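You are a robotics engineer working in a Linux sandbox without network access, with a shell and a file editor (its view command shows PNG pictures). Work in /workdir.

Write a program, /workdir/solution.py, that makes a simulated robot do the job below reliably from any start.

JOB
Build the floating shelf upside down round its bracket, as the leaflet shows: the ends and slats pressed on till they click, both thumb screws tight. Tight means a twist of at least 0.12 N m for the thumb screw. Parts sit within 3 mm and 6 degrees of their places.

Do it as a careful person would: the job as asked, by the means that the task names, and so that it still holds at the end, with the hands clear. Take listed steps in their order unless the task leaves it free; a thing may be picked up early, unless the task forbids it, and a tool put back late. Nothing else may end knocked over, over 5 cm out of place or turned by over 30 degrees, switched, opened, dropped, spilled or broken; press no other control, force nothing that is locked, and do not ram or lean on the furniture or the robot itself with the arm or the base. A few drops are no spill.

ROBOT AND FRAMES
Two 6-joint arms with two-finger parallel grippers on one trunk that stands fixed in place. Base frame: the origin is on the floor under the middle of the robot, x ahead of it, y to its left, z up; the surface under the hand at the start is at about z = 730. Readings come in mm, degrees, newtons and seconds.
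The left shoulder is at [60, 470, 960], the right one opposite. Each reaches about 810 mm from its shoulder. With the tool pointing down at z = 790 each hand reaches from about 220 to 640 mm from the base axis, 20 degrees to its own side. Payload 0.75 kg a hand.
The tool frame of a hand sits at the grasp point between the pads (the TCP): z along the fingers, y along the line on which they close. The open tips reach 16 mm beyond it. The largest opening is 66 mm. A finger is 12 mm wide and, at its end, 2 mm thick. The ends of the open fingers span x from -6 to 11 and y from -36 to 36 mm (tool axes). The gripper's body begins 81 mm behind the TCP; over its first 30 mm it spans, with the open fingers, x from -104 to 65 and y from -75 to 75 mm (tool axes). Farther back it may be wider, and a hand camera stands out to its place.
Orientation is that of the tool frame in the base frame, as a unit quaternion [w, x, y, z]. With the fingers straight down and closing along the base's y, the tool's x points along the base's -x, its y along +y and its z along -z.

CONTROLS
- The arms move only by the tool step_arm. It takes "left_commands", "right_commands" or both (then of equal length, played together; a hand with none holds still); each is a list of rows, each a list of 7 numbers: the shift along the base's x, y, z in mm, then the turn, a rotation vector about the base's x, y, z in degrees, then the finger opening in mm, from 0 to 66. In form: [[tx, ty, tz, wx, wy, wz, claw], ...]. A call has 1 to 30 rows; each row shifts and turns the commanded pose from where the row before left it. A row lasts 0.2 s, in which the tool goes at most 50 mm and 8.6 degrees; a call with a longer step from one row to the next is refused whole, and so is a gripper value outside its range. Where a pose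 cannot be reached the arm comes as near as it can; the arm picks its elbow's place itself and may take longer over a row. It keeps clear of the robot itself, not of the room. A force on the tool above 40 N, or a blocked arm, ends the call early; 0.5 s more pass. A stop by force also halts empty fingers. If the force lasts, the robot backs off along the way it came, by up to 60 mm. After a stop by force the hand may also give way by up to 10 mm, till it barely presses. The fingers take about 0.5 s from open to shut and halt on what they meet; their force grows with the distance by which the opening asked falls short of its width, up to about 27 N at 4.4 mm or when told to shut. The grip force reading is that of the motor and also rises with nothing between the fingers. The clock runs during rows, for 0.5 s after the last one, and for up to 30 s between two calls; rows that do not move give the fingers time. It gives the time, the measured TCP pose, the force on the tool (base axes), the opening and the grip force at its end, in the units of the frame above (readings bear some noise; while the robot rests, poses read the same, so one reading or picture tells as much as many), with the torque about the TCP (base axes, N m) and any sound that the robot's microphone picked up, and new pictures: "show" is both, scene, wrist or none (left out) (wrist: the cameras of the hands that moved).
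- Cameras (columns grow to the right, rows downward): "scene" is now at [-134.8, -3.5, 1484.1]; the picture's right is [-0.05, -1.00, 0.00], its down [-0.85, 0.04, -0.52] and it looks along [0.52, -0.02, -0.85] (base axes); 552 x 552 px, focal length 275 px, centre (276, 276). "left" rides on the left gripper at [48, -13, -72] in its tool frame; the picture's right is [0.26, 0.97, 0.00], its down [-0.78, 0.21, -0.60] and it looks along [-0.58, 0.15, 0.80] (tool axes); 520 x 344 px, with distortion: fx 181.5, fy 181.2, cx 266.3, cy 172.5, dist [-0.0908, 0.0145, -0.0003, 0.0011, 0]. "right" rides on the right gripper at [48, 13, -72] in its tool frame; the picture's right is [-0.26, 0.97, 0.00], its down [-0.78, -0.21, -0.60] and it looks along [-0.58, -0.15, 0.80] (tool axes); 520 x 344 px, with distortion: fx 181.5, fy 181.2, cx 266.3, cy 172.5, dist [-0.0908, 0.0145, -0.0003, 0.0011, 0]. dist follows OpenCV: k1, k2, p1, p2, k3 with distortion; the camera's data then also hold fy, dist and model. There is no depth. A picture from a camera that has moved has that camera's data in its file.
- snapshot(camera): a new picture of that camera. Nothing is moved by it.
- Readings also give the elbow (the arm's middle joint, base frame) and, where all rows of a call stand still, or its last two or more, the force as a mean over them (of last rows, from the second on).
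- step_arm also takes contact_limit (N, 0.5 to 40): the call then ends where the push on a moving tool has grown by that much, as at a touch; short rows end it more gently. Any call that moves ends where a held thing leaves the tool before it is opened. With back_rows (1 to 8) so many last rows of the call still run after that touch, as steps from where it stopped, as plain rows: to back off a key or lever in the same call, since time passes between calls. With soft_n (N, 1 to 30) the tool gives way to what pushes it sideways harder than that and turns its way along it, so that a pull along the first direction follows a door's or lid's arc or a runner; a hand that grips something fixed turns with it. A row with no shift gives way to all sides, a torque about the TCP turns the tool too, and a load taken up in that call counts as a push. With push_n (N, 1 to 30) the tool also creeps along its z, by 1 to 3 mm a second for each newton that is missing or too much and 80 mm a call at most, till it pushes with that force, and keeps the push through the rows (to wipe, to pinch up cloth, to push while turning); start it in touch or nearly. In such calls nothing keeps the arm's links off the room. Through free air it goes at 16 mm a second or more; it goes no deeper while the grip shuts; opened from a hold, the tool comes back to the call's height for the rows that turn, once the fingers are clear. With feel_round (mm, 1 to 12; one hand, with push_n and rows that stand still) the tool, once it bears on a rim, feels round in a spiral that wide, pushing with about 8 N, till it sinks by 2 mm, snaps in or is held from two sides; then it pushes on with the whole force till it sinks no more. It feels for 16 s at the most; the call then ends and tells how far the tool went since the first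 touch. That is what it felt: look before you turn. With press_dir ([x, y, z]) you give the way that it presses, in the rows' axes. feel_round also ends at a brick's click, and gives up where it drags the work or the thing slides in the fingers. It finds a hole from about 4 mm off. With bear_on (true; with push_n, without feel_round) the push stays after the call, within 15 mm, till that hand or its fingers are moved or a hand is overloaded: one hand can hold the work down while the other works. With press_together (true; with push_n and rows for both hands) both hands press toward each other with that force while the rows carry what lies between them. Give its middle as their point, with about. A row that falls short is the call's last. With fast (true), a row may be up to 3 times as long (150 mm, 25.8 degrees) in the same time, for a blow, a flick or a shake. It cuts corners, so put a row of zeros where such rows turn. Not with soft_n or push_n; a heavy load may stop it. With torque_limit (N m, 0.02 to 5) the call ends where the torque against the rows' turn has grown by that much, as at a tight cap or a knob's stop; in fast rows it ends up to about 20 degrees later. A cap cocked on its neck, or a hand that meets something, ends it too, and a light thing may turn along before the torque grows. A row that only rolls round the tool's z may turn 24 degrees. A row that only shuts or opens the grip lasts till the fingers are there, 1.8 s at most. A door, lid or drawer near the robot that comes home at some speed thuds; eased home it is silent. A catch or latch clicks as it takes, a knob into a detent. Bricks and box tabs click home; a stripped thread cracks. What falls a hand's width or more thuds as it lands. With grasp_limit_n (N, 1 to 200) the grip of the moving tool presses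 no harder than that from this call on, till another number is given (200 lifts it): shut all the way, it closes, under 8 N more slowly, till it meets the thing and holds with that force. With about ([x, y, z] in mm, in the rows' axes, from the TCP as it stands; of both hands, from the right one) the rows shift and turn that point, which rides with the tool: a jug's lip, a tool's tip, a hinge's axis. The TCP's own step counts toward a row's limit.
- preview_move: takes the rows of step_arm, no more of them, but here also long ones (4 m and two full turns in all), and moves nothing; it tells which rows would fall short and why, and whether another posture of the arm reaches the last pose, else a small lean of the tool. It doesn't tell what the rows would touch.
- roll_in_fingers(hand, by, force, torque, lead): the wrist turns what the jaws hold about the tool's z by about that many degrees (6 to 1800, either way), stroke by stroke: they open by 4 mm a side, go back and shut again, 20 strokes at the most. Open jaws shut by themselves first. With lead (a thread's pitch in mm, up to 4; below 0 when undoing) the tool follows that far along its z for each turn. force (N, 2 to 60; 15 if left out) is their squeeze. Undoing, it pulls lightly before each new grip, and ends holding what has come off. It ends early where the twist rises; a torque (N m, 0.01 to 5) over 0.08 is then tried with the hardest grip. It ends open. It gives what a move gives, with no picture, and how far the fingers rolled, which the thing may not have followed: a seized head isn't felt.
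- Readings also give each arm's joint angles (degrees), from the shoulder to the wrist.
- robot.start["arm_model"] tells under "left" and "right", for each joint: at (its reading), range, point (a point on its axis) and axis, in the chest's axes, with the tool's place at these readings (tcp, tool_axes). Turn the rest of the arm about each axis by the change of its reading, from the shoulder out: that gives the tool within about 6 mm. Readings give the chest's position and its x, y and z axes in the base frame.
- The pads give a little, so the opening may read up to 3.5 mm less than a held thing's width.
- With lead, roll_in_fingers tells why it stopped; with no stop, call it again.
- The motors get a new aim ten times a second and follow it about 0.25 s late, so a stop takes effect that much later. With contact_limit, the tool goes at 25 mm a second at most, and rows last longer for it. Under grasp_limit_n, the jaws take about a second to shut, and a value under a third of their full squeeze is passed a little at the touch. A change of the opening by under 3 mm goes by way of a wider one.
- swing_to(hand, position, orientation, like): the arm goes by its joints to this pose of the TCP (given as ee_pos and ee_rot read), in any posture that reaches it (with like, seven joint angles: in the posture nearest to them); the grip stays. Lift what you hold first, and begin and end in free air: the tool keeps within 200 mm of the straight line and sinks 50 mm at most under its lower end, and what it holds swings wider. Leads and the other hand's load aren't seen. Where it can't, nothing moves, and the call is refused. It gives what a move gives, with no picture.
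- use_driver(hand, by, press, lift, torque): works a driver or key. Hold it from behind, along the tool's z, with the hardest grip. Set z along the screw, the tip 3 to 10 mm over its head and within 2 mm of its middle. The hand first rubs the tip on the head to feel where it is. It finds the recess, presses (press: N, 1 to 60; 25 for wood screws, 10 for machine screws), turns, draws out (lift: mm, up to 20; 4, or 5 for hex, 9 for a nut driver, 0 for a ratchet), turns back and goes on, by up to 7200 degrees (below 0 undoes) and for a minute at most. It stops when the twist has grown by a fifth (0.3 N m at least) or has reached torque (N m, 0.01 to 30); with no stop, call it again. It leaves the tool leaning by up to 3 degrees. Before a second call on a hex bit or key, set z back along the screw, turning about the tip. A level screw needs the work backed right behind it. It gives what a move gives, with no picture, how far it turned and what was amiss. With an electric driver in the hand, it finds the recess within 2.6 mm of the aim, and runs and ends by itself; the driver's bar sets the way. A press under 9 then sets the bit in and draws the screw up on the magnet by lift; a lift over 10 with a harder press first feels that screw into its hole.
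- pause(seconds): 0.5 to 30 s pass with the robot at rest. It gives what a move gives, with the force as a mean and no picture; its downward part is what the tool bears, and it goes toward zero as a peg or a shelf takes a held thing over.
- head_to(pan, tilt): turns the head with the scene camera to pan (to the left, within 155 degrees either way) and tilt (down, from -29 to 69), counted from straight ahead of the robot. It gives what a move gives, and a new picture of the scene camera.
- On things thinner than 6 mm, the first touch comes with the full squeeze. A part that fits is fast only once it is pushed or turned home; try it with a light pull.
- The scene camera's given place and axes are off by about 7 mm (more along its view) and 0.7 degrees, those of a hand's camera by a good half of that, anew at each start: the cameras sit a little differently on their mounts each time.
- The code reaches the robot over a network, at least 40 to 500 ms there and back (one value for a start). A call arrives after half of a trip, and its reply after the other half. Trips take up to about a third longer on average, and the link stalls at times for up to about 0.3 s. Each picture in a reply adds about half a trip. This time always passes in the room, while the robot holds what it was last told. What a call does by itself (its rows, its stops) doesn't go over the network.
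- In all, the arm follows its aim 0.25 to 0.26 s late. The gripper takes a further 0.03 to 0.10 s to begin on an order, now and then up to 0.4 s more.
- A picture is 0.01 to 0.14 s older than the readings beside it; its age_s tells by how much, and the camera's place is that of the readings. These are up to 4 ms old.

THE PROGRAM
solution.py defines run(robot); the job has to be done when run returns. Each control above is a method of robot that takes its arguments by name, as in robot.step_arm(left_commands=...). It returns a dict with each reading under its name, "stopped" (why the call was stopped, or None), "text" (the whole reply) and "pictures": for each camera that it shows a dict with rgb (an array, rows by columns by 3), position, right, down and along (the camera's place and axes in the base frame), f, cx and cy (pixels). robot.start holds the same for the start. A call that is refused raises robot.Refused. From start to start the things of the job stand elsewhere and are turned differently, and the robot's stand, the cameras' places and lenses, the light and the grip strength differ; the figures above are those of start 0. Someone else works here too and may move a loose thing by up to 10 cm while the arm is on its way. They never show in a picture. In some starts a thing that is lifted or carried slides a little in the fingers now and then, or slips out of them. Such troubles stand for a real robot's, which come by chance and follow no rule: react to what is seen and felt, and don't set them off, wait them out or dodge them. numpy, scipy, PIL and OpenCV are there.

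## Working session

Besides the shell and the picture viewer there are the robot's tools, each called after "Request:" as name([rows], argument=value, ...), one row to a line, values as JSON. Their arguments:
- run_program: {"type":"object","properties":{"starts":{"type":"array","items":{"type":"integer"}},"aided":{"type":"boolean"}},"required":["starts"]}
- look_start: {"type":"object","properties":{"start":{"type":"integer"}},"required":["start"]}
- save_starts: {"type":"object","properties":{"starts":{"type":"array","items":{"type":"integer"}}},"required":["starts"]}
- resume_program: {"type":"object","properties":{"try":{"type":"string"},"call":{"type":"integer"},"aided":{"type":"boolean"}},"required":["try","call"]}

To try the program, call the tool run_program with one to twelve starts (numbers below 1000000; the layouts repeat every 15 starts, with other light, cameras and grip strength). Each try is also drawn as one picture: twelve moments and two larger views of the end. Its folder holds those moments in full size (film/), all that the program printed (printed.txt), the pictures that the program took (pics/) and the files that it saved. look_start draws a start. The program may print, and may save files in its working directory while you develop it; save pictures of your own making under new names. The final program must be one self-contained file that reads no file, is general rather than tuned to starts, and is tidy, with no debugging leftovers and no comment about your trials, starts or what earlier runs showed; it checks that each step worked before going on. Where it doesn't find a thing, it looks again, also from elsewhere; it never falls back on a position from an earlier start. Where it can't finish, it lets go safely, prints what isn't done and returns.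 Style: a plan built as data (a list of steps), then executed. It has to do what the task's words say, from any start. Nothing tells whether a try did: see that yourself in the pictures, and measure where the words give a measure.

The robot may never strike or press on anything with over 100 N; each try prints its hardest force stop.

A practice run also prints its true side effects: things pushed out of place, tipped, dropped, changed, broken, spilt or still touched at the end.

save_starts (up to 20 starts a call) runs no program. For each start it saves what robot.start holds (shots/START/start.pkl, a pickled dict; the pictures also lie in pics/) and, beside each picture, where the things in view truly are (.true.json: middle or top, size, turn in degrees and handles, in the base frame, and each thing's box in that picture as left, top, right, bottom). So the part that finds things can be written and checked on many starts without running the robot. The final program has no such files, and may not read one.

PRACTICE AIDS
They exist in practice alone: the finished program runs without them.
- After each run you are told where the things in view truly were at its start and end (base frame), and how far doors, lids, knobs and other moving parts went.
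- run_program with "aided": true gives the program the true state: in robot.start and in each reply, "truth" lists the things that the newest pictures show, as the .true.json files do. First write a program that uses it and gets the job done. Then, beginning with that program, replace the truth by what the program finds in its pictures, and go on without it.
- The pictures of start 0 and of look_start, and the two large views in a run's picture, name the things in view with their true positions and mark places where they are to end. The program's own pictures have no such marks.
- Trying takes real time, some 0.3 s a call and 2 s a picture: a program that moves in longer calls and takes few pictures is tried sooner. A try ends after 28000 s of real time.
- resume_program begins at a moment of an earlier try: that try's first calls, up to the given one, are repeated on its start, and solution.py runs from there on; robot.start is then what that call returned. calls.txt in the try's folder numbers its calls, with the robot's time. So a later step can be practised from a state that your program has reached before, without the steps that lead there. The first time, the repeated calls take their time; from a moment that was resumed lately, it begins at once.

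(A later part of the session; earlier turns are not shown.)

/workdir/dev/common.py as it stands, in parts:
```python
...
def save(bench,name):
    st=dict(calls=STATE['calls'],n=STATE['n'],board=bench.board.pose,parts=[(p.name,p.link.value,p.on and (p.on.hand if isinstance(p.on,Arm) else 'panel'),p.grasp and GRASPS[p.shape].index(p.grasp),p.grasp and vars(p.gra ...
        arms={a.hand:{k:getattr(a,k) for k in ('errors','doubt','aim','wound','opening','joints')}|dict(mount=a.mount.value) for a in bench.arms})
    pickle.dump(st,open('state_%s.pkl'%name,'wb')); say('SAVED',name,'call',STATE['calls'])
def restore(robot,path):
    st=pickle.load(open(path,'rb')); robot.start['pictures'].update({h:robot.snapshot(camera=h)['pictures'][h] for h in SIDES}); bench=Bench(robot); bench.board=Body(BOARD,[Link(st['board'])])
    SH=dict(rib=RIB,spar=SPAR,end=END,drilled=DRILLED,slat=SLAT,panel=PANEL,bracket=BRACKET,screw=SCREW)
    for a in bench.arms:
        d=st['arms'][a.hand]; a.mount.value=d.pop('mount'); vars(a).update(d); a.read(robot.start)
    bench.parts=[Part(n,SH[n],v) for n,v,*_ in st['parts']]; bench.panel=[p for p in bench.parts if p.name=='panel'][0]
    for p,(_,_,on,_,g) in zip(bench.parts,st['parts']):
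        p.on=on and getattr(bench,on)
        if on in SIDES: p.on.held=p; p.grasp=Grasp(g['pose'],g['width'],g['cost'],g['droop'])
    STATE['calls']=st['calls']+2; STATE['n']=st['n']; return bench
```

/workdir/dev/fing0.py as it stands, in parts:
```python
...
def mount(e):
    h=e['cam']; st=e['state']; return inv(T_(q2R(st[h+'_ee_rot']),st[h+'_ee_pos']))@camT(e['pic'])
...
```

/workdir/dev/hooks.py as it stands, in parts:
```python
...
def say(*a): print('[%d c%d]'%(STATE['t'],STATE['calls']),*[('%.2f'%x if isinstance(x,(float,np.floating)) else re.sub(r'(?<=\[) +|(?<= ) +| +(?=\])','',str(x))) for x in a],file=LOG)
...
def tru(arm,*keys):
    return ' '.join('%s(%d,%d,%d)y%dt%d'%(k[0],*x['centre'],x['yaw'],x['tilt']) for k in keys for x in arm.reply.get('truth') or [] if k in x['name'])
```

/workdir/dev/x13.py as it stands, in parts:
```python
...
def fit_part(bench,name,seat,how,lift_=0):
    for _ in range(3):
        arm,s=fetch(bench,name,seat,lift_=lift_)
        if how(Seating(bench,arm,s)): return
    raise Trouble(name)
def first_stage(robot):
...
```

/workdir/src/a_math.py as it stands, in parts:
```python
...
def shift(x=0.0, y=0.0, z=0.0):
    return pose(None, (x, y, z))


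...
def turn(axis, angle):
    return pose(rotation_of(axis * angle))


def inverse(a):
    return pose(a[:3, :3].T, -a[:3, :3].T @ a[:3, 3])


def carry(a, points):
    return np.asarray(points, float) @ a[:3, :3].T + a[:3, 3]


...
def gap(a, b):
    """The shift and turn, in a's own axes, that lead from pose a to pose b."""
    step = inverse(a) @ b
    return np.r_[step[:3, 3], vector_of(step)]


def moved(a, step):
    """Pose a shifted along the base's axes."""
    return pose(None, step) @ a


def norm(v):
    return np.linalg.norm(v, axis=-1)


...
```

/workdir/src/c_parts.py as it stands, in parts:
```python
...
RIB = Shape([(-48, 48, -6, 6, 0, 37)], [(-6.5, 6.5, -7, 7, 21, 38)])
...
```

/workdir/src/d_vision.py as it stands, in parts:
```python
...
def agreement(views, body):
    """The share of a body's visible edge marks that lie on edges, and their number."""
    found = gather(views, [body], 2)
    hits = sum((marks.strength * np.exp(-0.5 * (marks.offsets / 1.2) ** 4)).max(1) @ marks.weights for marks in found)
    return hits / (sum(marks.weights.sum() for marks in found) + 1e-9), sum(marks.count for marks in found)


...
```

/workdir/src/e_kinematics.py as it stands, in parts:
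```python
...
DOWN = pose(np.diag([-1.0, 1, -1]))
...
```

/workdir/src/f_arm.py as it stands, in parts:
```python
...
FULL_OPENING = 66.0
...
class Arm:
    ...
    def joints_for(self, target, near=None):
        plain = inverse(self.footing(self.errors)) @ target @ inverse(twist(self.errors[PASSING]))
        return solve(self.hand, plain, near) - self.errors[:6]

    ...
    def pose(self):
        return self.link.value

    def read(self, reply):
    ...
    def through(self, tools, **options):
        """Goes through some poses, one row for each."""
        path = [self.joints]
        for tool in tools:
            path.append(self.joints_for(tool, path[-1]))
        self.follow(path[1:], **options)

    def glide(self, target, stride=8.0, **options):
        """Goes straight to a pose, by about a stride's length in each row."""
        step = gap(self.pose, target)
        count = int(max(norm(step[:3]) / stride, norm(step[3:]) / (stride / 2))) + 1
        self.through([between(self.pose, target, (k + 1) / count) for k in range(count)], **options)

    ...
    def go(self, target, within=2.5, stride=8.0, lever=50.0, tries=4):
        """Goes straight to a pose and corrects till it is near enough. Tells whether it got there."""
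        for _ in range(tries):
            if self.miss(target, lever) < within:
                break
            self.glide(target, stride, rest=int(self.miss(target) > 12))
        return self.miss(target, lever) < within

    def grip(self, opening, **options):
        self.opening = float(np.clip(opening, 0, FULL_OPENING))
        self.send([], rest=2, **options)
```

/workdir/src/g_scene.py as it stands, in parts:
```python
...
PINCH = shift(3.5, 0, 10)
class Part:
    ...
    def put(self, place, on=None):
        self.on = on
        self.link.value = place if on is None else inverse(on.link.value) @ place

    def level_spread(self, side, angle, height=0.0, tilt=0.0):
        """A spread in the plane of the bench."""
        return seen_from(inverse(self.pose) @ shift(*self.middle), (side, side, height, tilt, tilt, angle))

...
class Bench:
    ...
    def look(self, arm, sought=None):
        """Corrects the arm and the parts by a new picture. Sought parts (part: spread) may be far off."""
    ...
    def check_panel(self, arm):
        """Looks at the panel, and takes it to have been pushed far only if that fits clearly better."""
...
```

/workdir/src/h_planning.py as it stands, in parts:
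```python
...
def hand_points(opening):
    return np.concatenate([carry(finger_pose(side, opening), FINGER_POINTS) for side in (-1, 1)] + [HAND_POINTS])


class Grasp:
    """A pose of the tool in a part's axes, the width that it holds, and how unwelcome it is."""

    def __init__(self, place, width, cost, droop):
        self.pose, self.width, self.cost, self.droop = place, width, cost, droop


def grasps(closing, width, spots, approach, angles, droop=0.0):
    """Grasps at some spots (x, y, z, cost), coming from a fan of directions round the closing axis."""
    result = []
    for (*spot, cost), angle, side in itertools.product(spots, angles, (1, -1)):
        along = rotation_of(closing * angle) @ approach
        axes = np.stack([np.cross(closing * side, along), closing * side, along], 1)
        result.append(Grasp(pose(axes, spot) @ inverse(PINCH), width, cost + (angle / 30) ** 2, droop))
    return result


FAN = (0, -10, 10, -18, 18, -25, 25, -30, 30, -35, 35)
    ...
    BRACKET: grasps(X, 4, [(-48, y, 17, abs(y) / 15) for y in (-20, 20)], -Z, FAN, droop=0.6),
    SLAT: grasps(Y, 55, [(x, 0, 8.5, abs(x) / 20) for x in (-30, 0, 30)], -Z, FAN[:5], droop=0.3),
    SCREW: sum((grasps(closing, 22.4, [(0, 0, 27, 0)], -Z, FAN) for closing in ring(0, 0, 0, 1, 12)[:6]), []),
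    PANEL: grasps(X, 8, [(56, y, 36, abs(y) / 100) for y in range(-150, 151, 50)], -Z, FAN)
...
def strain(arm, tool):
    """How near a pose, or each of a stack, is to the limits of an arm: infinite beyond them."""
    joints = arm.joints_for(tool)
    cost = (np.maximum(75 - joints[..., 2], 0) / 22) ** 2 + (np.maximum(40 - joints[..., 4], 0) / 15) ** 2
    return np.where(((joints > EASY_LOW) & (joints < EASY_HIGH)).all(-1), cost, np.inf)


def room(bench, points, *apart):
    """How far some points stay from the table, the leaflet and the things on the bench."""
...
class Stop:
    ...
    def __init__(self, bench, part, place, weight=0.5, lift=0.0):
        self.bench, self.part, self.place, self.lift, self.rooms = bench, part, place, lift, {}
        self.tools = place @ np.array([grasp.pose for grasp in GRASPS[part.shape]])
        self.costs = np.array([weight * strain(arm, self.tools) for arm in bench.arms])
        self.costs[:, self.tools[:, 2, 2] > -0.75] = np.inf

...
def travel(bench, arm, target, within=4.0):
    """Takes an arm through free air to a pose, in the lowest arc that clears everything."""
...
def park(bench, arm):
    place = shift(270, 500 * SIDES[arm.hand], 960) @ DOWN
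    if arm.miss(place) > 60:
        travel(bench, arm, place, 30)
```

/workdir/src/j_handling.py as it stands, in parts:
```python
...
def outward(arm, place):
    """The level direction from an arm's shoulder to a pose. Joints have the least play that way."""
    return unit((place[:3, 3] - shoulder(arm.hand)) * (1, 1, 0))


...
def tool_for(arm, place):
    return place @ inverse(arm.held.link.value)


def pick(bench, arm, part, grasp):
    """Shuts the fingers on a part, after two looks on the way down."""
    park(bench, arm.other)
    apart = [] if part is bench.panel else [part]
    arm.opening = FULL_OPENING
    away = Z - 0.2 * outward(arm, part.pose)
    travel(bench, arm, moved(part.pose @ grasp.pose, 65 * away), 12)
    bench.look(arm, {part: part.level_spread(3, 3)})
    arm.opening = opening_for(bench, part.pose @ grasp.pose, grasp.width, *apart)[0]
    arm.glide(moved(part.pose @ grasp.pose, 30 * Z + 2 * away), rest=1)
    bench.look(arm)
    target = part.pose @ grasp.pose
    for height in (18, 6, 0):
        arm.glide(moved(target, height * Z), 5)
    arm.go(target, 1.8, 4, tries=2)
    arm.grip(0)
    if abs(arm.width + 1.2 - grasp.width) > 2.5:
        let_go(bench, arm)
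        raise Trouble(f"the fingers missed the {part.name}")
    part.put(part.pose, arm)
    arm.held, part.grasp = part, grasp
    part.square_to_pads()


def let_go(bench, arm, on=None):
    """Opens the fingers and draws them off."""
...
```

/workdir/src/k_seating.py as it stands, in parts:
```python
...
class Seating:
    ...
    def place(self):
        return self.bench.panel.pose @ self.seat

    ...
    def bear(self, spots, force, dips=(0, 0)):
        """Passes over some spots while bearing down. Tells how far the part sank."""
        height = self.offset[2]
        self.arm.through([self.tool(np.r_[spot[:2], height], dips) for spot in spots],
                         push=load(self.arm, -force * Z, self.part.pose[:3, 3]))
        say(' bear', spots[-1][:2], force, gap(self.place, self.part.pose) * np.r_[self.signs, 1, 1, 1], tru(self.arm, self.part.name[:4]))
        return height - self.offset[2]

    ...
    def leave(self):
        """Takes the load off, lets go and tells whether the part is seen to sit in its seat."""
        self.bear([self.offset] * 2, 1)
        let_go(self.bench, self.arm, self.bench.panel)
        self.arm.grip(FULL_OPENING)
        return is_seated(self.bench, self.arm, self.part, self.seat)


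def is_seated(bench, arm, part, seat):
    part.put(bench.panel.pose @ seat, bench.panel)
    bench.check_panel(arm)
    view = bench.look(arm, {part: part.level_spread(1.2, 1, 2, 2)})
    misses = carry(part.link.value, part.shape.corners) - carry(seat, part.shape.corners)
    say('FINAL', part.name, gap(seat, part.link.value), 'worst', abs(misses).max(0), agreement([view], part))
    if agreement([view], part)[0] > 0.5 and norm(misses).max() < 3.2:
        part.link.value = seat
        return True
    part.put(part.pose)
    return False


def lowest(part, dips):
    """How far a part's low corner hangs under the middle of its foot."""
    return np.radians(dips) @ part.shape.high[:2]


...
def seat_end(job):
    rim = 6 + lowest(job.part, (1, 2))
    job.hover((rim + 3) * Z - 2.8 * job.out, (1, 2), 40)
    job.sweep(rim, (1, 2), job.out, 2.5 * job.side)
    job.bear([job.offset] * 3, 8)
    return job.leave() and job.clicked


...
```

View /workdir/runs/023_start1/film.png

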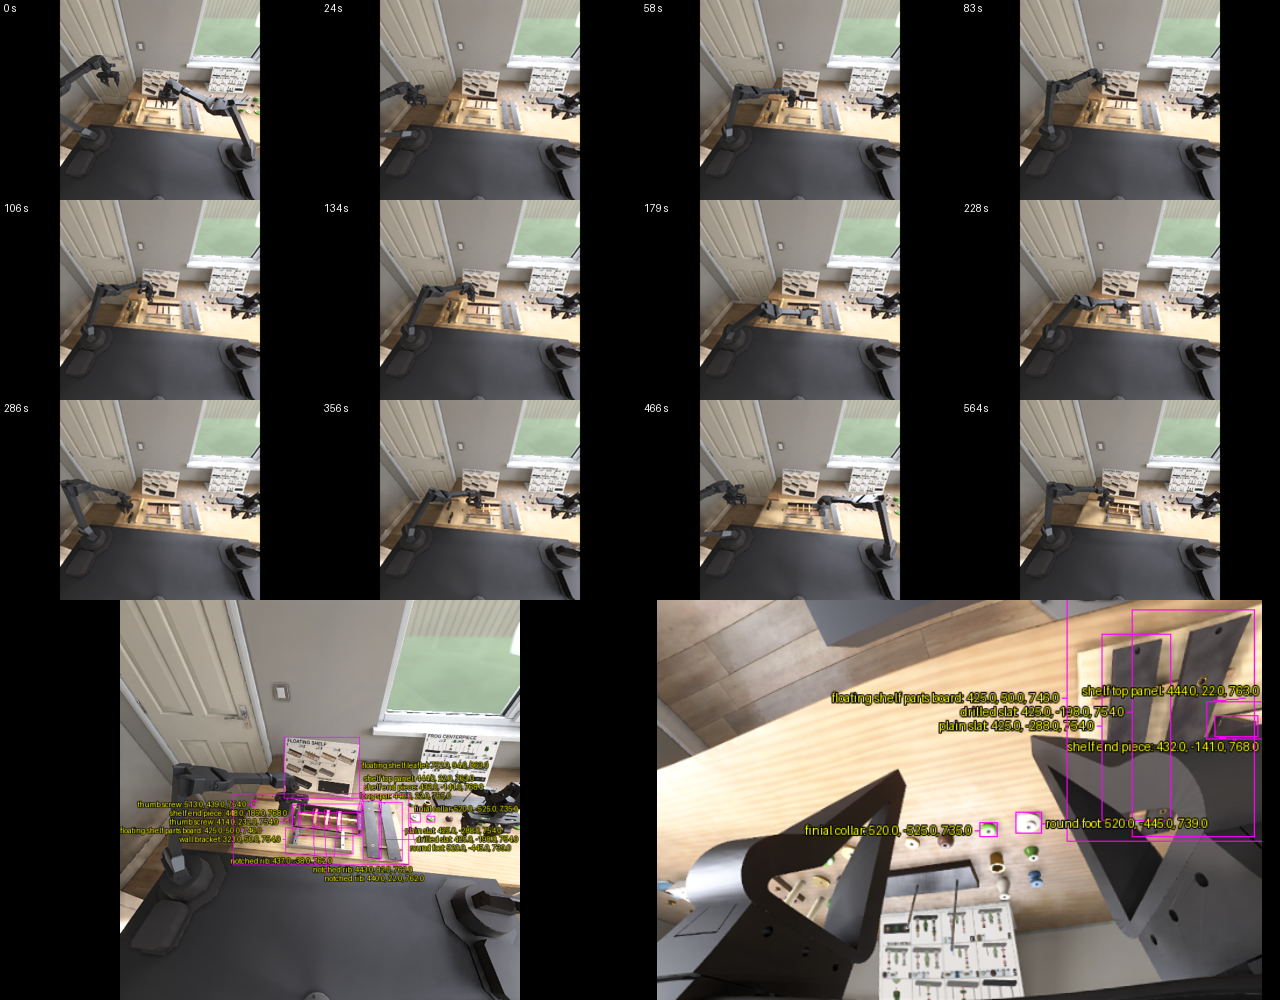

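```bash
cd /workdir && grep -v "bear" runs/023_start1/dev.txt | cut -c1-190 | sed -n 1,140p; tail -3 runs/023_start1/calls.txt
```

```text
[12 c10]  look 1 l 0.7s [-0.2 -3.7 -1.9 1.6 -0.3 -5.2] 
[16 c12]  look 2 l 0.2s [0.1 -0.6 0.6 0.1 -0. 0.1] 
[19 c14]  look 3 l 0.2s [0.5 -0.6 -0.5 0. -0. -0.1] 
[30 c23]  look 4 r 0.7s [0.2 -3.3 0. 1. 1.3 2.] 
[33 c25]  look 5 r 0.2s [0.3 1. -0.7 -0.2 0.1 -0.] 
[36 c27]  look 6 r 0.2s [0.2 -0.2 0.3 0.3 0.3 0.1] 
[40 c28] CLEAR rib 1.93 left [457. 322. 739.] -180.00
[48 c31]  look 7 l 0.3s [0.5 -0.5 0.7 -0.1 -0.1 -0.] rib:0.69/111[-0.5 0.4 0. 0. 0. -0.2] E[-0.2 0.2 0.5] t0.0/0
[50 c33]  look 8 l 0.2s [0.3 -0.5 0.3 0.1 0.1 -0.1] 
[57 c39]  look 9 l 0.3s [0.2 -0.6 -0.2 -0.1 -0. 0.1] rib:0.71/127[-0.3 -0. -0.4 -0.1 0.4 -0.4] E[-1.4 0.7 -0.2] t0.5/0
[61 c41]  look 10 l 0.3s [-0.7 -0.6 0.2 -0. -0.1 0.1] rib:0.76/128[-0.2 0.3 -0.1 -0.3 -0.2 0.2] E[-0.7 0.1 -0.1] t3.0/3
[64 c43]  look 11 l 0.2s [0. 0. 0. -0. -0. 0.] rib:0.76/131[0. -0. 0. 0. -0.3 0.] E[-0.5 -0. 1.1] t0.6/1
[65 c45]  look 12 l 0.2s [0.1 -0. -0. 0.1 0. -0.] rib:0.79/130[0.1 -0. -0. -0. -0.1 -0.] E[-0.5 -0.1 0.1] t0.5/0
[75 c53]  look 13 l 0.3s [-0. -0.1 -0.2 0.1 -0. -0.] rib:0.80/127[-0.1 0.4 0. 0. 0. 0.3] E[-0.4 0.2 0.5] t0.0/0
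[85 c56]  look 14 l 0.4s [0.4 -0.1 -0.1 -0. -0. 0.1] panel:0.69/270[-0.1 -0.2 0. 0. 0. 0.] E[-1.3 -0.5 0.] t0.0/0
[87 c58]  look 15 l 0.2s [0.1 -0.2 -0.1 0. 0.1 0.] 
[103 c69]  look 16 l 0.2s [0.1 0.3 -0.3 0.1 -0.1 0.] panel:0.75/252[1.5 -0.9 0. 0. 0. 0.7] E[-1.3 -0.3 -0.1] t0.0/0
[106 c71]  look 17 l 0.2s [0.4 0. -0.2 0.1 0. 0.] panel:0.81/312[0.1 -0.5 0. 0. 0. -0.] E[-1.2 -0.8 -0.1] t0.0/0
[108 c73]  look 18 l 0.2s [0.1 0.2 -0.1 0. -0. 0.] 
[119 c82]  look 19 l 0.4s [-0. 0. -0.4 -0. -0. 0.] panel:0.78/437[0.6 -0.6 0. 0. 0. 0.5] E[-1. -0.7 -0.] t0.0/0
[121 c84]  look 20 l 0.5s [-0. -0.1 -0.2 0.1 -0. -0.] panel:0.82/367[-0.1 -0.3 0. 0. 0. -0.1] E[-1. -1. -0.] t0.0/0
[124 c86]  look 21 l 0.3s [0.1 -0.2 0.1 0. 0. 0.] 
[135 c95]  look 22 l 0.6s [-0.1 0.3 0. 0. -0. -0.] panel:0.84/385[0. 0.3 0. 0. 0. 0.2] E[-1.9 -0.9 -0.1] t0.0/0
[135 c95] dragged [4.11 1.14 -0.13 0. 0. 1.35]
[135 c95] SAVED drag call 95
[135 c95] PICK rib 2.88 left [-27.03 0. 28.91 173.87 0. 46.59]
[140 c97]  look 23 l 0.3s [-0.1 -0.2 0.1 0.1 -0.1 -0.] rib:0.92/105[-0.2 1. 0. 0. 0. -1.] E[-0.6 0.1 0.5] t0.0/0
[142 c99]  look 24 l 0.2s [-0.2 0.2 0.1 -0. -0. -0.] 
[150 c105]  look 25 l 0.3s [0.1 -0.1 -0.2 0.1 -0.1 -0.1] rib:0.37/166[-0.4 0.3 -0.1 0.2 -0.1 0.1] E[-1.4 0. 14.] t0.5/9
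[157 c107]  look 26 l 0.6s [-1.2 -0.6 0.3 0.2 -0. -0.2] panel:0.70/552[0.2 0.8 0. 0. 0. 0.6] E[-2.1 0.2 -0.1] t0.0/0 rib:0.57/166[-2.7 -0.4 -4.3 -0.2 4.3 0.5] E[-1. -0.5 9.5] t10.9/16
[160 c109]  look 27 l 0.3s [0.3 0.1 -0. 0.1 -0. -0.] rib:0.49/153[-3.6 0. -3.2 0.4 6.1 -0.3] E[-3.3 0.3 5.5] t10.5/10
[161 c111]  look 28 l 0.2s [-0.1 -0.1 -0.2 0.1 0.1 -0.1] rib:0.62/146[1.1 -0.1 -3.5 0. 0.6 -0.2] E[-2.7 0.2 1.4] t4.4/4
[163 c112] hover [-1.65 -2.26 10.83] [-2.21 -1.73 14.48]
[190 c129]  look 29 l 0.3s [-0.4 -0.3 -0.4 0. 0. -0.1] panel:0.68/476[1.2 -1.9 0. 0. 0. 0.9] E[-1.8 0.4 -0.1] t0.0/0
[190 c130]  look 30 l 0.3s [0. 0. -0.2 -0. 0.1 -0.1] rib:0.70/88[0.1 -1.1 -1.1 -1.7 -0.6 -0.] E[-1.9 -0.3 -0.7] t1.8/0
[190 c130] FINAL rib [0.12 -1.09 -1.07 -1.66 -0.58 -0.04] worst [0.27 1.12 1.75] (np.float64(0.6967769556375651), 88)
[190 c130] PICK rib 1.23 left [25.42 0. 30.43 -0. -162. -0.]
[198 c133]  look 31 l 0.2s [0.7 -0. 0.3 0.1 0.1 -0.] rib:0.91/115[0.5 -0.1 0. 0. 0. 0.5] E[-0.3 0.6 0.5] t0.0/0
[200 c135]  look 32 l 0.2s [0.4 -0.1 0. -0.1 0.1 0.1] 
[209 c142]  look 33 l 0.2s [0.2 0.1 0. 0.1 0.1 0.1] rib:0.66/160[0.1 0.3 -0. -0.4 0. -0.8] E[-0.7 1.4 -0.5] t0.8/0
[216 c145]  look 34 l 1.6s [0.3 0.1 0.3 -0. -0.1 0.] panel:0.66/454[0.2 -0.2 0. 0. 0. 0.4] E[-0.9 -0.3 -0.1] t0.0/0 rib:0.66/159[0.1 0.1 -0.1 0.1 0. 0.3] E[-1.3 -0.1 -1.4] t3.9/3
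[220 c147]  look 35 l 0.3s [-0.4 0.1 -0. 0. 0. -0.] rib:0.71/160[0.2 0.1 -0.2 0. -0.2 0.1] E[-1.7 0.3 -1.1] t4.0/3
[221 c149]  look 36 l 0.3s [-0.3 -0.2 0.1 0. -0. -0.] rib:0.73/159[0.1 -0. -0.2 -0.1 -0.2 0.1] E[-1.6 -0.4 -1.5] t4.5/4
[223 c150] hover [-1.74 -2.19 10.83] [-3.67 -2.95 9.8]
[237 c160]  look 37 l 1.0s [-0.2 -0.4 -0.2 -0. -0.1 -0.2] panel:0.63/469[-0.2 0.2 0. 0. 0. 0.1] E[-1.6 -0.2 -0.1] t0.0/0
[237 c161]  look 38 l 0.3s [0.1 0.3 -0.6 -0. 0. -0.] rib:0.82/136[2.2 1.6 1. 2. -2.1 0.3] E[-2.2 -0.1 -1.7] t2.9/3
[237 c161] FINAL rib [2.21 1.63 0.96 2. -2.08 0.3] worst [2.28 1.85 2.91] (np.float64(0.8170575482044333), 136)
[237 c161] PICK rib 1.18 left [25.42 0. 30.43 -0. -162. -0.]
[240 c163]  look 39 l 0.2s [-0. -0.4 0.4 0. -0.1 -0.] rib:0.77/110[-0.4 0.2 0. 0. 0. 0.1] E[-1.8 -0.3 -1.7] t2.9/3
[242 c165]  look 40 l 0.2s [-0.2 -0.1 0. -0. -0. -0.] 
[251 c172]  look 41 l 0.3s [0.1 -0.2 0. -0. -0. -0.] rib:0.75/162[0.1 0.3 0.1 -0.4 -0.7 -0.1] E[-1.9 0.2 -1.7] t3.4/4
[253 c174]  look 42 l 0.9s [0.2 0.1 -0. 0.1 0. -0.1] panel:0.67/443[0.2 -0.1 0. 0. 0. -0.] E[-1. 0. -0.1] t0.0/0 rib:0.71/162[0.2 0.1 0.1 0.2 -0.4 -0.] E[-1.3 -0.2 -1.6] t4.4/4
[255 c176]  look 43 l 0.4s [-0.2 0. 0.1 -0.1 0. 0.] rib:0.74/161[0.2 0.1 0. 0. -0.3 0.] E[-1.7 -0.1 -1.2] t4.6/4
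[257 c178]  look 44 l 0.3s [-0.2 0. -0. 0. 0.1 0.] rib:0.76/162[0.1 0. -0.1 -0. -0.3 -0.] E[-1.6 0.2 -1.6] t4.8/4
[259 c179] hover [-1.71 -2.21 10.83] [-1.45 -3.27 10.74]
[275 c190]  look 45 l 0.4s [-0.3 -0.3 -0.3 0. -0.1 -0.1] panel:0.61/482[-0.9 0.7 0. 0. 0. -0.1] E[-2.4 0.6 -0.1] t0.0/0
[275 c191]  look 46 l 0.2s [0. 0. -0.3 -0. 0. -0.] rib:0.84/110[-0. 1.3 -0.9 1.7 -0.2 -0.1] E[-2.4 -0.2 -0.5] t1.7/0
[275 c191] FINAL rib [-0.01 1.34 -0.87 1.67 -0.18 -0.06] worst [0.14 1.4 1.21] (np.float64(0.840850669696894), 110)
[275 c191] PICK rib 0.64 left [24.18 0. 31.24 -0. -170. -0.]
[283 c194]  look 47 l 0.2s [0.8 -0. -0. 0. 0.1 0.3] rib:0.90/117[-0. -0.2 0. 0. 0. -0.3] E[-0.5 0.3 0.5] t0.0/0
[285 c196]  look 48 l 0.2s [0.1 0. 0.2 0.1 0. 0.] 
[293 c202]  look 49 l 0.2s [0.5 0.4 0.1 -0. -0. 0.] rib:0.59/153[-0. -0.1 -0.3 -0.4 0. 0.2] E[-1. 0.6 0.1] t0.8/1
[299 c204]  look 50 l 0.5s [0.2 0.3 -0. 0. -0.1 -0.] panel:0.67/272[1.2 -0.3 0. 0. 0. 0.2] E[-1.2 -0. -0.1] t0.0/0 rib:0.75/153[0.2 0.2 -0.3 0.1 0.1 0.1] E[-0.6 -0.5 0.] t7.0/7
[301 c206]  look 51 l 0.3s [0.2 -0.2 0.2 0. 0. -0.] rib:0.73/149[0.1 0.1 -0.2 -0. -0.1 0.] E[-1.5 -0.3 -0.9] t4.5/4
[303 c208]  look 52 l 0.3s [-0.3 0. 0.1 -0. 0. 0.] rib:0.74/146[0.2 0. -0.2 -0.1 -0.2 0.] E[-0.8 0.1 -0.6] t4.0/3
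[305 c209] hover [-1.88 -2.08 10.83] [-1.86 -2.4 10.87]
[320 c220]  look 53 l 0.6s [-0.8 -0.1 -0.3 -0.1 -0.1 0.1] panel:0.59/400[-1.1 -0.1 0. 0. 0. -0.1] E[-2.2 -0.1 -0.1] t0.0/0
[320 c221]  look 54 l 0.2s [-0. 0.1 -0.2 -0.1 -0. 0.] rib:0.75/111[-0.3 0.1 -1.2 -0.4 -0.8 -0.4] E[-1.9 -0.3 -0.8] t0.9/0
[320 c221] FINAL rib [-0.29 0.07 -1.16 -0.41 -0.77 -0.43] worst [0.84 0.69 1.86] (np.float64(0.7515146978930956), 111)
[320 c221] SAVED ribs call 221
[320 c221] PICK spar 1.82 left [35.18 0. 27.24 -0. -170. -0.]
[328 c223]  look 55 l 0.2s [-0.2 -0.3 0.3 -0.1 -0.1 0.1] spar:0.78/210[0.7 -0.6 0. 0. 0. -0.5] E[-1. -0.1 0.] t0.0/0
[330 c225]  look 56 l 0.2s [-0.1 -0.4 -0.1 0.1 0. 0.1] 
[338 c231]  look 57 l 0.2s [-0.3 0.1 -0. -0. -0.1 -0.] spar:0.59/204[0.1 -0.1 -0. -0.2 -0.2 0.1] E[-1. 0.8 -0.3] t0.5/0
[342 c233]  look 58 l 0.4s [-0.3 0.1 -0.9 0.2 -0. 0.1] panel:0.73/166[-0.2 0. 0. 0. 0. 0.] E[-1.6 -0. -0.1] t0.0/0 spar:0.57/212[-0.1 0.1 -0. 0.3 0.1 0.3] E[-2. -0.9 0.8] t2.9/3
[345 c235]  look 59 l 0.2s [-0. -0. -0.1 0.1 0.1 0.1] spar:0.56/211[0.1 -0. -0.1 0. -0. 0.] E[-1.9 -0.6 1.2] t0.1/0
[346 c237]  look 60 l 0.3s [-0. 0.1 0.2 0.1 0. 0.] spar:0.59/213[-0.1 0. -0. 0. 0. 0.] E[-1.2 -0.7 1.7] t0.2/0
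[348 c238] hover [0. -5. 35.] [-1.29 -5.56 32.66]
[379 c260]  look 61 l 0.6s [0.1 0.2 -0.1 0. -0.1 0.1] panel:0.65/250[0.1 -0.1 0. 0. 0. -0.2] E[-1.6 -1.1 -0.1] t0.0/0
[379 c261]  look 62 l 0.3s [0.2 0.1 -0.1 -0. -0. 0.] spar:0.92/164[-0. 1.4 -0.4 2.5 -0.1 -0.2] E[-3.5 -0.1 -0.5] t2.5/0
[379 c261] FINAL spar [-0.03 1.38 -0.38 2.49 -0.11 -0.16] worst [1.81 0.11 0.94] (np.float64(0.9206655954511387), 164)
[379 c261] SAVED spar call 261
[379 c261] VIA end 3.31 left [313. 50. 739.] 90.00 11.13
[397 c264]  look 63 l 0.2s [0.5 0.3 -0.1 0. -0.1 0.2] end:0.87/111[-0.2 0.1 0. 0. 0. -0.4] E[-0.7 0.6 -0.8] t0.0/0
[399 c266]  look 64 l 0.2s [0.6 0.1 0.1 -0. -0. 0.1] 
[407 c273]  look 65 l 0.3s [0.2 0.4 -0.1 0. 0. -0.] end:0.78/166[-0.1 0.3 0.3 0.4 0.2 -0.2] E[-1.2 1.4 -0.5] t0.5/1
[411 c275]  look 66 l 0.2s [-0.3 -0.3 0.1 0.1 -0.1 0.1] end:0.86/164[-0. 0. 0. -0.2 -0.1 0.] E[-2. -0. -0.7] t2.4/3
[413 c277]  look 67 l 0.2s [-0. -0.2 -0.1 0. -0. 0.] end:0.85/165[0. -0. -0. -0. -0. 0.] E[-1.4 -0.1 -0.4] t0.8/1
[415 c279]  look 68 l 0.3s [0. -0.1 -0.3 -0.1 0. -0.] end:0.83/166[0. 0. 0. 0.1 -0. 0.] E[-1.8 -0.3 0.5] t0.1/0
[423 c286]  look 69 l 0.3s [-0.2 -0. 0.3 -0. -0.2 0.] end:0.84/158[-0. -0.2 0. 0. 0. -0.] E[-1.1 0.2 -0.8] t0.0/0
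[423 c286] PICK end 0.65 right [-27.18 0. 27.24 179.32 0. 15.69]
[433 c290]  look 70 r 0.3s [-0.2 -0.3 -0.3 0. 0.4 -0.1] end:0.93/107[-0.6 -0.3 0. 0. 0. 0.1] E[-0.9 -0.4 -0.8] t0.0/0
[435 c292]  look 71 r 0.2s [-0.1 0.4 -0.1 -0. 0.1 -0.1] 
[445 c300]  look 72 r 0.3s [0. -0.3 0. 0. 0.1 -0.] end:0.76/170[1.1 0.4 0.1 0.2 -0. 0.3] E[-1.4 -0.7 -0.3] t0.6/1
[454 c303]  look 73 r 0.7s [0.4 0.1 -0.6 -0.1 0.2 -0.1] panel:0.66/262[-0. -0.1 0. 0. 0. -0.] E[-0.9 -0.6 -0.1] t0.0/0 end:0.78/170[0.3 -0. -0. 0.3 -0.1 -0.1] E[0.1 0.7 -0.5] t4.0/4
[458 c305]  look 74 r 0.3s [0.1 0.1 -0.2 0.1 0.3 -0.1] end:0.80/170[0. -0. 0. 0.1 -0.1 -0.] E[0.1 0.3 0.3] t2.2/3
[460 c307]  look 75 r 0.2s [-0. -0. 0.2 0. 0.1 -0.1] end:0.80/171[0. -0. 0. 0. -0. -0.] E[-0.4 0.1 0.3] t2.0/3
[461 c308] hover [-2.21 -1.72 10.21] [-3.52 -2.89 10.84]
[468 c312]  >> step_arm None heard: snap
[476 c318]  look 76 r 0.6s [-0. -0.1 -0.3 -0. 0.1 0.] panel:0.55/298[-0.7 -0.2 0. 0. 0. -0.5] E[-1.7 0.6 -0.1] t0.0/0
[476 c319]  look 77 r 0.5s [-0.1 -0.1 -0.2 0. 0. 0.] panel:0.57/297[-0. -1.1 0. 0. 0. -0.1] E[-1.8 0.7 -0.1] t0.0/0
[476 c320]  look 78 r 0.2s [0. -0.1 -0.1 0. 0. 0.] end:0.92/121[-0.4 1.5 -0.1 2.3 0.5 -0.4] E[-1.1 1.3 -1.] t2.4/0
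[476 c320] FINAL end [-0.36 1.53 -0.06 2.3 0.54 -0.41] worst [0.41 1.93 0.9] (np.float64(0.9235380832365513), 121)
[476 c320] PICK end 0.60 left [25.5 0. 28. 0. 180. 0.]
[488 c324]  look 79 l 0.2s [0.1 0.3 0.2 0.1 0.1 0.] end:0.81/152[-0.6 0.5 0. 0. 0. 0.2] E[-0.3 0.8 -0.8] t0.0/0
[490 c326]  look 80 l 0.1s [0.1 0. 0.3 0.2 0. -0.] 
[497 c332]  look 81 l 0.2s [0.3 0.1 -0.1 0. -0.1 -0.1] end:0.86/166[0.2 0.3 0.4 0.1 0.2 -0.2] E[-0.6 0.8 0.4] t0.1/0
[500 c334]  look 82 l 0.4s [-0.4 -0.1 -0.3 -0.1 -0. -0.] panel:0.63/151[0.8 0.1 0. 0. 0. 0.2] E[-1.1 -0.1 -0.1] t0.0/0 end:0.82/168[-0.1 -0.1 -0.3 0.5 -0.8 0.5] E[-1. 0.1 0.5] t3.4/3
[503 c336]  look 83 l 0.3s [-0. 0.1 0. 0. 0.1 0.] end:0.84/167[0.2 -0. -0.2 0. -0.4 -0.2] E[-0.8 0.1 1.] t2.5/2
[504 c338]  look 84 l 0.3s [-0.2 -0.1 -0. -0. 0. -0.] end:0.84/168[0.3 -0.1 -0.1 -0.2 -0.5 -0.1] E[-1. 0.2 1.3] t1.8/1
[506 c339] hover [-2.19 -1.74 10.21] [-1.9 -1.34 10.43]
[513 c343]  >> step_arm None heard: snap
[519 c349]  look 85 l 0.6s [-0.2 0.1 0.2 -0.1 -0.1 -0.] panel:0.75/157[-0.9 0.9 0. 0. 0. 0.4] E[-0.5 0.4 -0.1] t0.0/0
[519 c350]  look 86 l 0.2s [-0.1 0. -0.5 0.1 -0.1 0.] end:0.91/114[-0.2 2.7 -0. 3.6 -0.9 -0.5] E[-0.9 1.5 -1.] t3.7/0
[519 c350] FINAL end [-0.16 2.72 -0.04 3.56 -0.86 -0.46] worst [0.75 3.2 1.35] (np.float64(0.9125137487935939), 114)
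[519 c350] PICK end 0.63 left [-25.5 0. 28. 180. 0. 0.]
[527 c352]  look 87 l 0.3s [-0.5 -0.2 -0.4 0.1 -0.1 0.] end:0.72/139[-0.5 -0.6 0. 0. 0. 0.2] E[-1.4 0.9 -1.] t3.7/0
[529 c354]  look 88 l 0.2s [-0.4 0.1 0. -0. -0. -0.] 
[537 c360]  look 89 l 0.4s [0.2 -0.1 -0.3 0. 0. -0.] end:0.37/160[0.2 -0.1 0.1 1.3 0.1 0.5] E[-1.2 -0.5 0.] t5.3/9
[539 c362]  look 90 l 0.4s [-0.1 -0.1 0.1 0. 0. -0.] panel:0.07/167[0.1 -0.1 0. 0. 0. -0.6] E[5.9 -6.7 -27.1] t0.0/9 end:0.32/163[0.2 -0.3 -0.2 0.2 0.2 -0.2] E[-1.3 -0.7 0.5] t2.6/9
[539 c363]  look 91 l 0.4s [-0.1 0.1 0. 0. -0. -0.] panel:0.13/150[-0.1 4.5 0. 0. 0. -0.8] E[5.7 -7.3 -27.1] t0.0/9 end:0.55/163[0.8 -0.2 1. 0.5 -0.9 -0.3] E[-0.9 -1.2 1.3] t3.0/9
[542 c365]  look 92 l 0.3s [0.1 -0.1 -0.2 0.1 0.1 -0.] end:0.58/163[-0.3 0.4 -0.6 -0.7 0.2 0.6] E[-0.6 -0.6 1.5] t1.5/5
[544 c367]  look 93 l 0.2s [-0.2 -0. 0.2 -0.1 0.1 -0.] end:0.67/162[-0.1 0.6 -0.2 -0.1 -0.2 0.3] E[-0.5 0.4 1.] t1.7/3
[546 c368] hover [-2.19 -1.75 10.21] [-1.43 -1.61 10.88]
[563 c380]  look 94 l 0.6s [-0.6 0. -0. 0.1 -0.2 0.] panel:0.65/248[-1.3 -1.6 0. 0. 0. -0.8] E[-1.9 0. -0.1] t0.0/0
[563 c381]  look 95 l 0.3s [-0. 0.1 -0.4 -0. 0. 0.] end:0.81/144[-0.8 0.1 -0.7 -0. 1.1 -0.5] E[-2.5 0.2 -1.6] t1.1/0
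[563 c381] FINAL end [-0.79 0.13 -0.67 -0.01 1.11 -0.47] worst [0.86 0.59 1.76] (np.float64(0.8140368389746658), 144)
379 563.2 s step_arm
380 563.3 s snapshot
381 564.2 s snapshot
```

```bash
cd /workdir && cat > src/i_looking.py <<'EOF'
# ---------------------------------------------------------------- where to look from

SIGHT = np.array([-0.743, 0.0, 0.669])


def look_from(bench, arm, point, dislike, distance=200.0):
    """Takes a hand to where its camera sees a point beyond the fingertips.

    Dislike gives a cost for each level direction of view. Tells whether the arm reaches any such place.
    """
    azimuths, slopes = np.array(list(itertools.product(range(0, 360, 15), (40, 50, 60, 70)))).T
    tools = np.array([turn(Z, a) @ turn(Y, s - 42) @ DOWN for a, s in zip(azimuths, slopes)])
    tools[:, :3, 3] = point - tools[:, :3, :3] @ (arm.mount.value[:3, 3] + distance * SIGHT)
    directions = np.c_[np.cos(np.radians(azimuths)), np.sin(np.radians(azimuths)), 0 * azimuths]
    costs = (0.3 * strain(arm, tools) + dislike(directions) + ((slopes - 50) / 25) ** 2
             + np.nan_to_num(norm(arm.joints_for(tools) - arm.joints)) / 200)
    for k in np.argsort(costs)[:np.isfinite(costs).sum()]:
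        if room(bench, carry(tools[k], hand_points(FULL_OPENING))) > 20:
            park(bench, arm.other)
            arm.opening = FULL_OPENING
            travel(bench, arm, tools[k], 15)
            return True
    return False


def across(part):
    """Dislikes looking along a part's length."""
    length = part.pose[:3, np.argmax(part.shape.high - part.shape.low)]
    return lambda directions: 4 * (directions @ length) ** 2
EOF
python - <<'EOF'
import re
p='/workdir/src/j_handling.py'; t=open(p).read()
t=t.replace('''    """Shuts the fingers on a part, after two looks on the way down."""
    park(bench, arm.other)
    apart = [] if part is bench.panel else [part]
    arm.opening = FULL_OPENING
    away = Z - 0.2 * outward(arm, part.pose)
    travel(bench, arm, moved(part.pose @ grasp.pose, 65 * away), 12)
    bench.look(arm, {part: part.level_spread(3, 3)})
''','''    """Shuts the fingers on a part, after a look from the side and two on the way down."""
    apart = [] if part is bench.panel else [part]
    look_from(bench, arm, part.middle, across(part))
    bench.look(arm, {part: part.level_spread(3, 3)})
    away = Z - 0.2 * outward(arm, part.pose)
    travel(bench, arm, moved(part.pose @ grasp.pose, 65 * away), 12)
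    bench.look(arm)
''')
t=t.replace('''    arm.go(target, 1.8, 4, tries=2)
''','''    arm.go(target, grasp.within, 4, tries=6)
''')
open(p,'w').write(t)
p='/workdir/src/h_planning.py'; t=open(p).read()
t=t.replace('''    def __init__(self, place, width, cost, droop):
        self.pose, self.width, self.cost, self.droop = place, width, cost, droop
''','''    def __init__(self, place, width, cost, droop=0.0, within=2.0):
        self.pose, self.width, self.cost, self.droop, self.within = place, width, cost, droop, within
''')
t=t.replace("def grasps(closing, width, spots, approach, angles, droop=0.0):","def grasps(closing, width, spots, approach, angles, pinch=PINCH, **traits):")
t=t.replace("@ inverse(PINCH), width, cost + (angle / 30) ** 2, droop))","@ inverse(pinch), width, cost + (angle / 30) ** 2, **traits))")
t=t.replace("FAN[:5], droop=0.3)","FAN[:5], droop=0.3, within=1.2)")
t=t.replace("[(0, 0, 27, 0)], -Z, FAN) for","[(0, 0, 27.5, 0)], -Z, FAN, shift(0, 0, 10)) for")
open(p,'w').write(t)
p='/workdir/src/k_seating.py'; t=open(p).read()
a=t.index("def is_seated"); b=t.index("def lowest")
t=t[:a]+'''def is_seated(bench, arm, part, seat):
    """Whether the part is seen in its seat with neither end raised."""
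    part.put(bench.panel.pose @ seat, bench.panel)
    bench.check_panel(arm)
    view = bench.look(arm, {part: (0.8, 0.4, 2, 0.3, 100 / part.shape.high[0], 0.3)})
    misses = carry(part.link.value, part.shape.corners) - carry(seat, part.shape.corners)
    say('FINAL', part.name, gap(seat, part.link.value), 'high', misses[:, 2].max(), agreement([view], part))
    if agreement([view], part)[0] > 0.5 and (misses[:, 2].max() < 1.8 or part.shape is not RIB):
        part.link.value = seat
        return True
    part.put(part.pose)
    return False


'''+t[b:]
t=t.replace("return job.leave() and job.clicked","return job.leave() or job.clicked")
open(p,'w').write(t)
p='/workdir/dev/common.py'; t=open(p).read()
t=t.replace("Grasp(g['pose'],g['width'],g['cost'],g['droop'])","Grasp(g['pose'],g['width'],g['cost'],g['droop'],g['within'])")
open(p,'w').write(t)
EOF
cat > dev/x14.py <<'EOF'
def seat_bracket(job):
    arm,bench=job.arm,job.bench; job.signs=np.ones(3); part=job.part
    def tip(): return carry(inverse(job.place)@part.pose,[(50,-110,16),(50,110,16)])-[(50,-110,16),(50,110,16)]
    def st(tag): say(tag,*tip(),'pitch %.1f'%gap(job.place,part.pose)[4],tru(arm,'bracket','spar','panel'),arm.reply[arm.hand+'_force'])
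    x0=-51.5; pitch=2.5
    def at(x,y,z,p): return tool_for(arm,job.place@shift(x+50,y,z+16)@turn(Y,p)@shift(-50,0,-16))
    travel(bench,arm,at(x0-14,0,25,pitch),8); bench.check_panel(arm); st('above')
    for n in range(6):
        y=(0,1,-1,0,2,-2)[n]
        arm.glide(at(x0-9,y,8,pitch),4); bench.check_panel(arm); arm.glide(at(x0-4,y,3,pitch),3); bench.look(arm); st('near')
        for k in range(7):
            x=x0+min(k,3)*1.0-.5; z=2.5-k*.8
            arm.through([at(x,y+d,z,pitch) for d in (.7,-.7,0)],push=np.zeros(6)); st(' feel %.1f %.1f'%(x,z))
        arm.glide(at(x0+8,y,-1,pitch),1.5,push=np.zeros(6)); st('in?')
        before=bench.panel.pose; bench.check_panel(arm); say('panel moved',gap(before,bench.panel.pose),*tip())
        if tip()[:,0].min()>x0+4: break
    for x in (-30,-20,-10,-3,1):
        arm.glide(at(x,0,-(x-x0)*.03,pitch),2); st('slide'); bench.check_panel(arm)
    job.bear([job.offset+(1,0,0)]*3,2); st('down')
    let_go(bench,arm,bench.panel); arm.grip(66); r=is_seated(bench,arm,part,job.seat); st('done'); part.put(job.place,bench.panel); return True
def run(robot):
  try:
    bench=first_stage(robot)
    fit_part(bench,'bracket',shift(-8.5,0,10.3),seat_bracket)
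    for a in bench.arms: park(bench,a)
    save(bench,'bracket')
  except Exception: say(traceback.format_exc())
EOF
python dev/build.py k dev/hooks.py dev/common.py dev/x13.py dev/x14.py
```

```text
1451 lines
```

Request:
run_program(starts=[1,12], aided=true)

```text
start 1: the program ran to its end; ended at 174 s after 116 calls; force stops 0; side effects: none; picture: runs/024_start1/film.png
truly, at the start (base frame, mm): notched rib middle [415.0, 118.0, 757.0], turned 180.0 degrees; notched rib middle [324.0, 368.0, 757.0], turned -90.0 degrees; notched rib middle [305.0, 402.0, 757.0], turned -91.0 degrees; long spar middle [425.0, 265.0, 755.0], turned 0.0 degrees; wall bracket middle [323.0, 50.0, 754.0], turned -90.0 degrees; shelf end piece middle [318.0, 329.0, 758.0], turned -90.0 degrees; shelf end piece middle [465.0, 395.0, 758.0], turned -88.0 degrees; plain slat middle [425.0, -288.0, 754.0], turned 0.0 degrees; drilled slat middle [425.0, -198.0, 754.0], turned 0.0 degrees; thumb screw middle [414.0, 232.0, 754.0], turned 92.0 degrees; thumb screw middle [513.0, 439.0, 754.0], turned -55.0 degrees; floating shelf parts board middle [425.0, 50.0, 746.0], turned -90.0 degrees; shelf top panel middle [524.0, 50.0, 763.0], turned -90.0 degrees; floating shelf leaflet middle [752.0, 94.0, 863.0], turned -96.0 degrees
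truly, at the end (base frame, mm): notched rib middle [458.0, 322.0, 757.0], turned 90.0 degrees; notched rib middle [324.0, 368.0, 757.0], turned -90.0 degrees; notched rib middle [305.0, 402.0, 757.0], turned -91.0 degrees; long spar middle [425.0, 265.0, 755.0], turned 0.0 degrees; wall bracket middle [323.0, 50.0, 754.0], turned -90.0 degrees; shelf end piece middle [318.0, 329.0, 758.0], turned -90.0 degrees; shelf end piece middle [465.0, 395.0, 758.0], turned -88.0 degrees; plain slat middle [425.0, -288.0, 754.0], turned 0.0 degrees; drilled slat middle [425.0, -198.0, 754.0], turned 0.0 degrees; thumb screw middle [414.0, 232.0, 754.0], turned 92.0 degrees; thumb screw middle [513.0, 439.0, 754.0], turned -55.0 degrees; shelf top panel middle [446.0, 27.0, 763.0], turned -89.0 degrees; floating shelf parts board middle [425.0, 50.0, 746.0], turned -90.0 degrees; floating shelf leaflet middle [752.0, 94.0, 863.0], turned -96.0 degrees; finial collar middle [520.0, -525.0, 735.0], turned -90.0 degrees; round foot middle [520.0, -445.0, 739.0], turned -90.0 degrees

start 12: the program ran to its end; ended at 589 s after 357 calls; force stops 0; side effects: none; picture: runs/024_start12/film.png
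truly, at the start (base frame, mm): notched rib middle [370.0, 220.0, 757.0], turned -87.0 degrees; notched rib middle [374.0, 268.0, 757.0], turned -90.0 degrees; notched rib middle [378.0, 316.0, 757.0], turned -93.0 degrees; long spar middle [475.0, 165.0, 755.0], turned 0.0 degrees; wall bracket middle [373.0, -50.0, 754.0], turned -90.0 degrees; shelf end piece middle [515.0, 235.0, 758.0], turned -92.0 degrees; shelf end piece middle [515.0, 295.0, 758.0], turned -88.0 degrees; plain slat middle [475.0, -388.0, 754.0], turned 0.0 degrees; drilled slat middle [475.0, -298.0, 754.0], turned 0.0 degrees; thumb screw middle [500.0, 348.0, 754.0], turned 158.0 degrees; thumb screw middle [576.0, 342.0, 754.0], turned -126.0 degrees; floating shelf parts board middle [475.0, -50.0, 746.0], turned -90.0 degrees; shelf top panel middle [574.0, -50.0, 763.0], turned -90.0 degrees
truly, at the end (base frame, mm): notched rib middle [491.0, -93.0, 762.0], turned -92.0 degrees; notched rib middle [494.0, -33.0, 762.0], turned 88.0 degrees; notched rib middle [496.0, 27.0, 762.0], turned 88.0 degrees; long spar middle [494.0, -33.0, 765.0], turned -92.0 degrees; wall bracket middle [491.0, -33.0, 764.0], turned -92.0 degrees; shelf end piece middle [487.0, -196.0, 768.0], turned 88.0 degrees; shelf end piece middle [499.0, 130.0, 768.0], turned -92.0 degrees; plain slat middle [475.0, -388.0, 754.0], turned 0.0 degrees; drilled slat middle [475.0, -298.0, 754.0], turned 0.0 degrees; thumb screw middle [500.0, 348.0, 754.0], turned 158.0 degrees; thumb screw middle [576.0, 342.0, 754.0], turned -126.0 degrees; round foot middle [570.0, -545.0, 739.0], turned -90.0 degrees; finial collar middle [570.0, -625.0, 735.0], turned -90.0 degrees; ball bead middle [570.0, -715.0, 744.0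], turned -90.0 degrees
```

```bash
cd /workdir; for s in 1 12; do echo == $s; grep -E "FINAL|SAVED|PICK|VIA|>>|Error|Trouble|File" runs/024_start$s/dev.txt | cut -c1-150; done
```

```text
== 1
 File "solution.py", line 1445, in run
 File "solution.py", line 1414, in first_stage
 File "solution.py", line 1146, in drag
 raise Trouble("the panel could not be brought within reach")
<run_path>.Trouble: the panel could not be brought within reach
== 12
[72 c46] SAVED drag call 46
[72 c46] VIA rib 3.20 left [363. -18. 739.] 90.00 8.78
[121 c73] PICK rib 0.68 right [-24.18 0. 31.24 179.32 0. 15.69]
[176 c106] FINAL rib [0.29 0.29 -1.66 0.21 0.75 -0.13] high -1.01 (np.float64(0.8677304957237248), 105)
[176 c106] PICK rib 3.60 left [27.03 0. 28.91 -0. -150. -0.]
[248 c141] FINAL rib [0.28 0.34 0.2 0.04 -0.81 -0.27] high 0.88 (np.float64(0.7814932755939354), 117)
[248 c141] PICK rib 1.47 left [26.4 0. 29.58 -0. -155. -0.]
[303 c174] FINAL rib [-0.21 0.42 -1.04 -0.08 -0.09 -0.12] high -0.96 (np.float64(0.8539596885841098), 108)
[303 c174] SAVED ribs call 174
[303 c174] PICK spar 4.54 left [-31.05 0. 28.54 0. 155. 0.]
[365 c215] FINAL spar [0.04 0.32 -0.81 0.07 -0.14 0.29] high -0.44 (np.float64(0.7857448756410329), 128)
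[365 c215] SAVED spar call 215
[365 c215] VIA end 3.43 left [363. -34. 739.] -90.00 6.52
[412 c240] PICK end 0.60 right [25.5 0. 28. 0. 180. 0.]
[463 c269]  >> step_arm None heard: snap
[470 c277] FINAL end [0.37 -0.33 -0.24 -0.07 -0.44 -0.] high 0.20 (np.float64(0.7860133001551446), 125)
[470 c277] PICK end 0.67 left [-25.5 0. 28. 180. 0. 0.]
[513 c302]  >> step_arm None heard: snap
[520 c309] FINAL end [-0.14 0.51 0.17 -0.01 -0.01 0.01] high 0.19 (np.float64(0.8096098659460049), 162)
[527 c310] SAVED ends call 310
[527 c310] PICK bracket 2.06 right [-48. -25.18 26.24 -122.05 -122.05 -10.68]
[583 c356] FINAL bracket [-0.45 0.04 -2.04 0.11 3.81 -0.05] high 1.57 (np.float64(0.8893724348663476), 243)
[589 c357] SAVED bracket call 357
```

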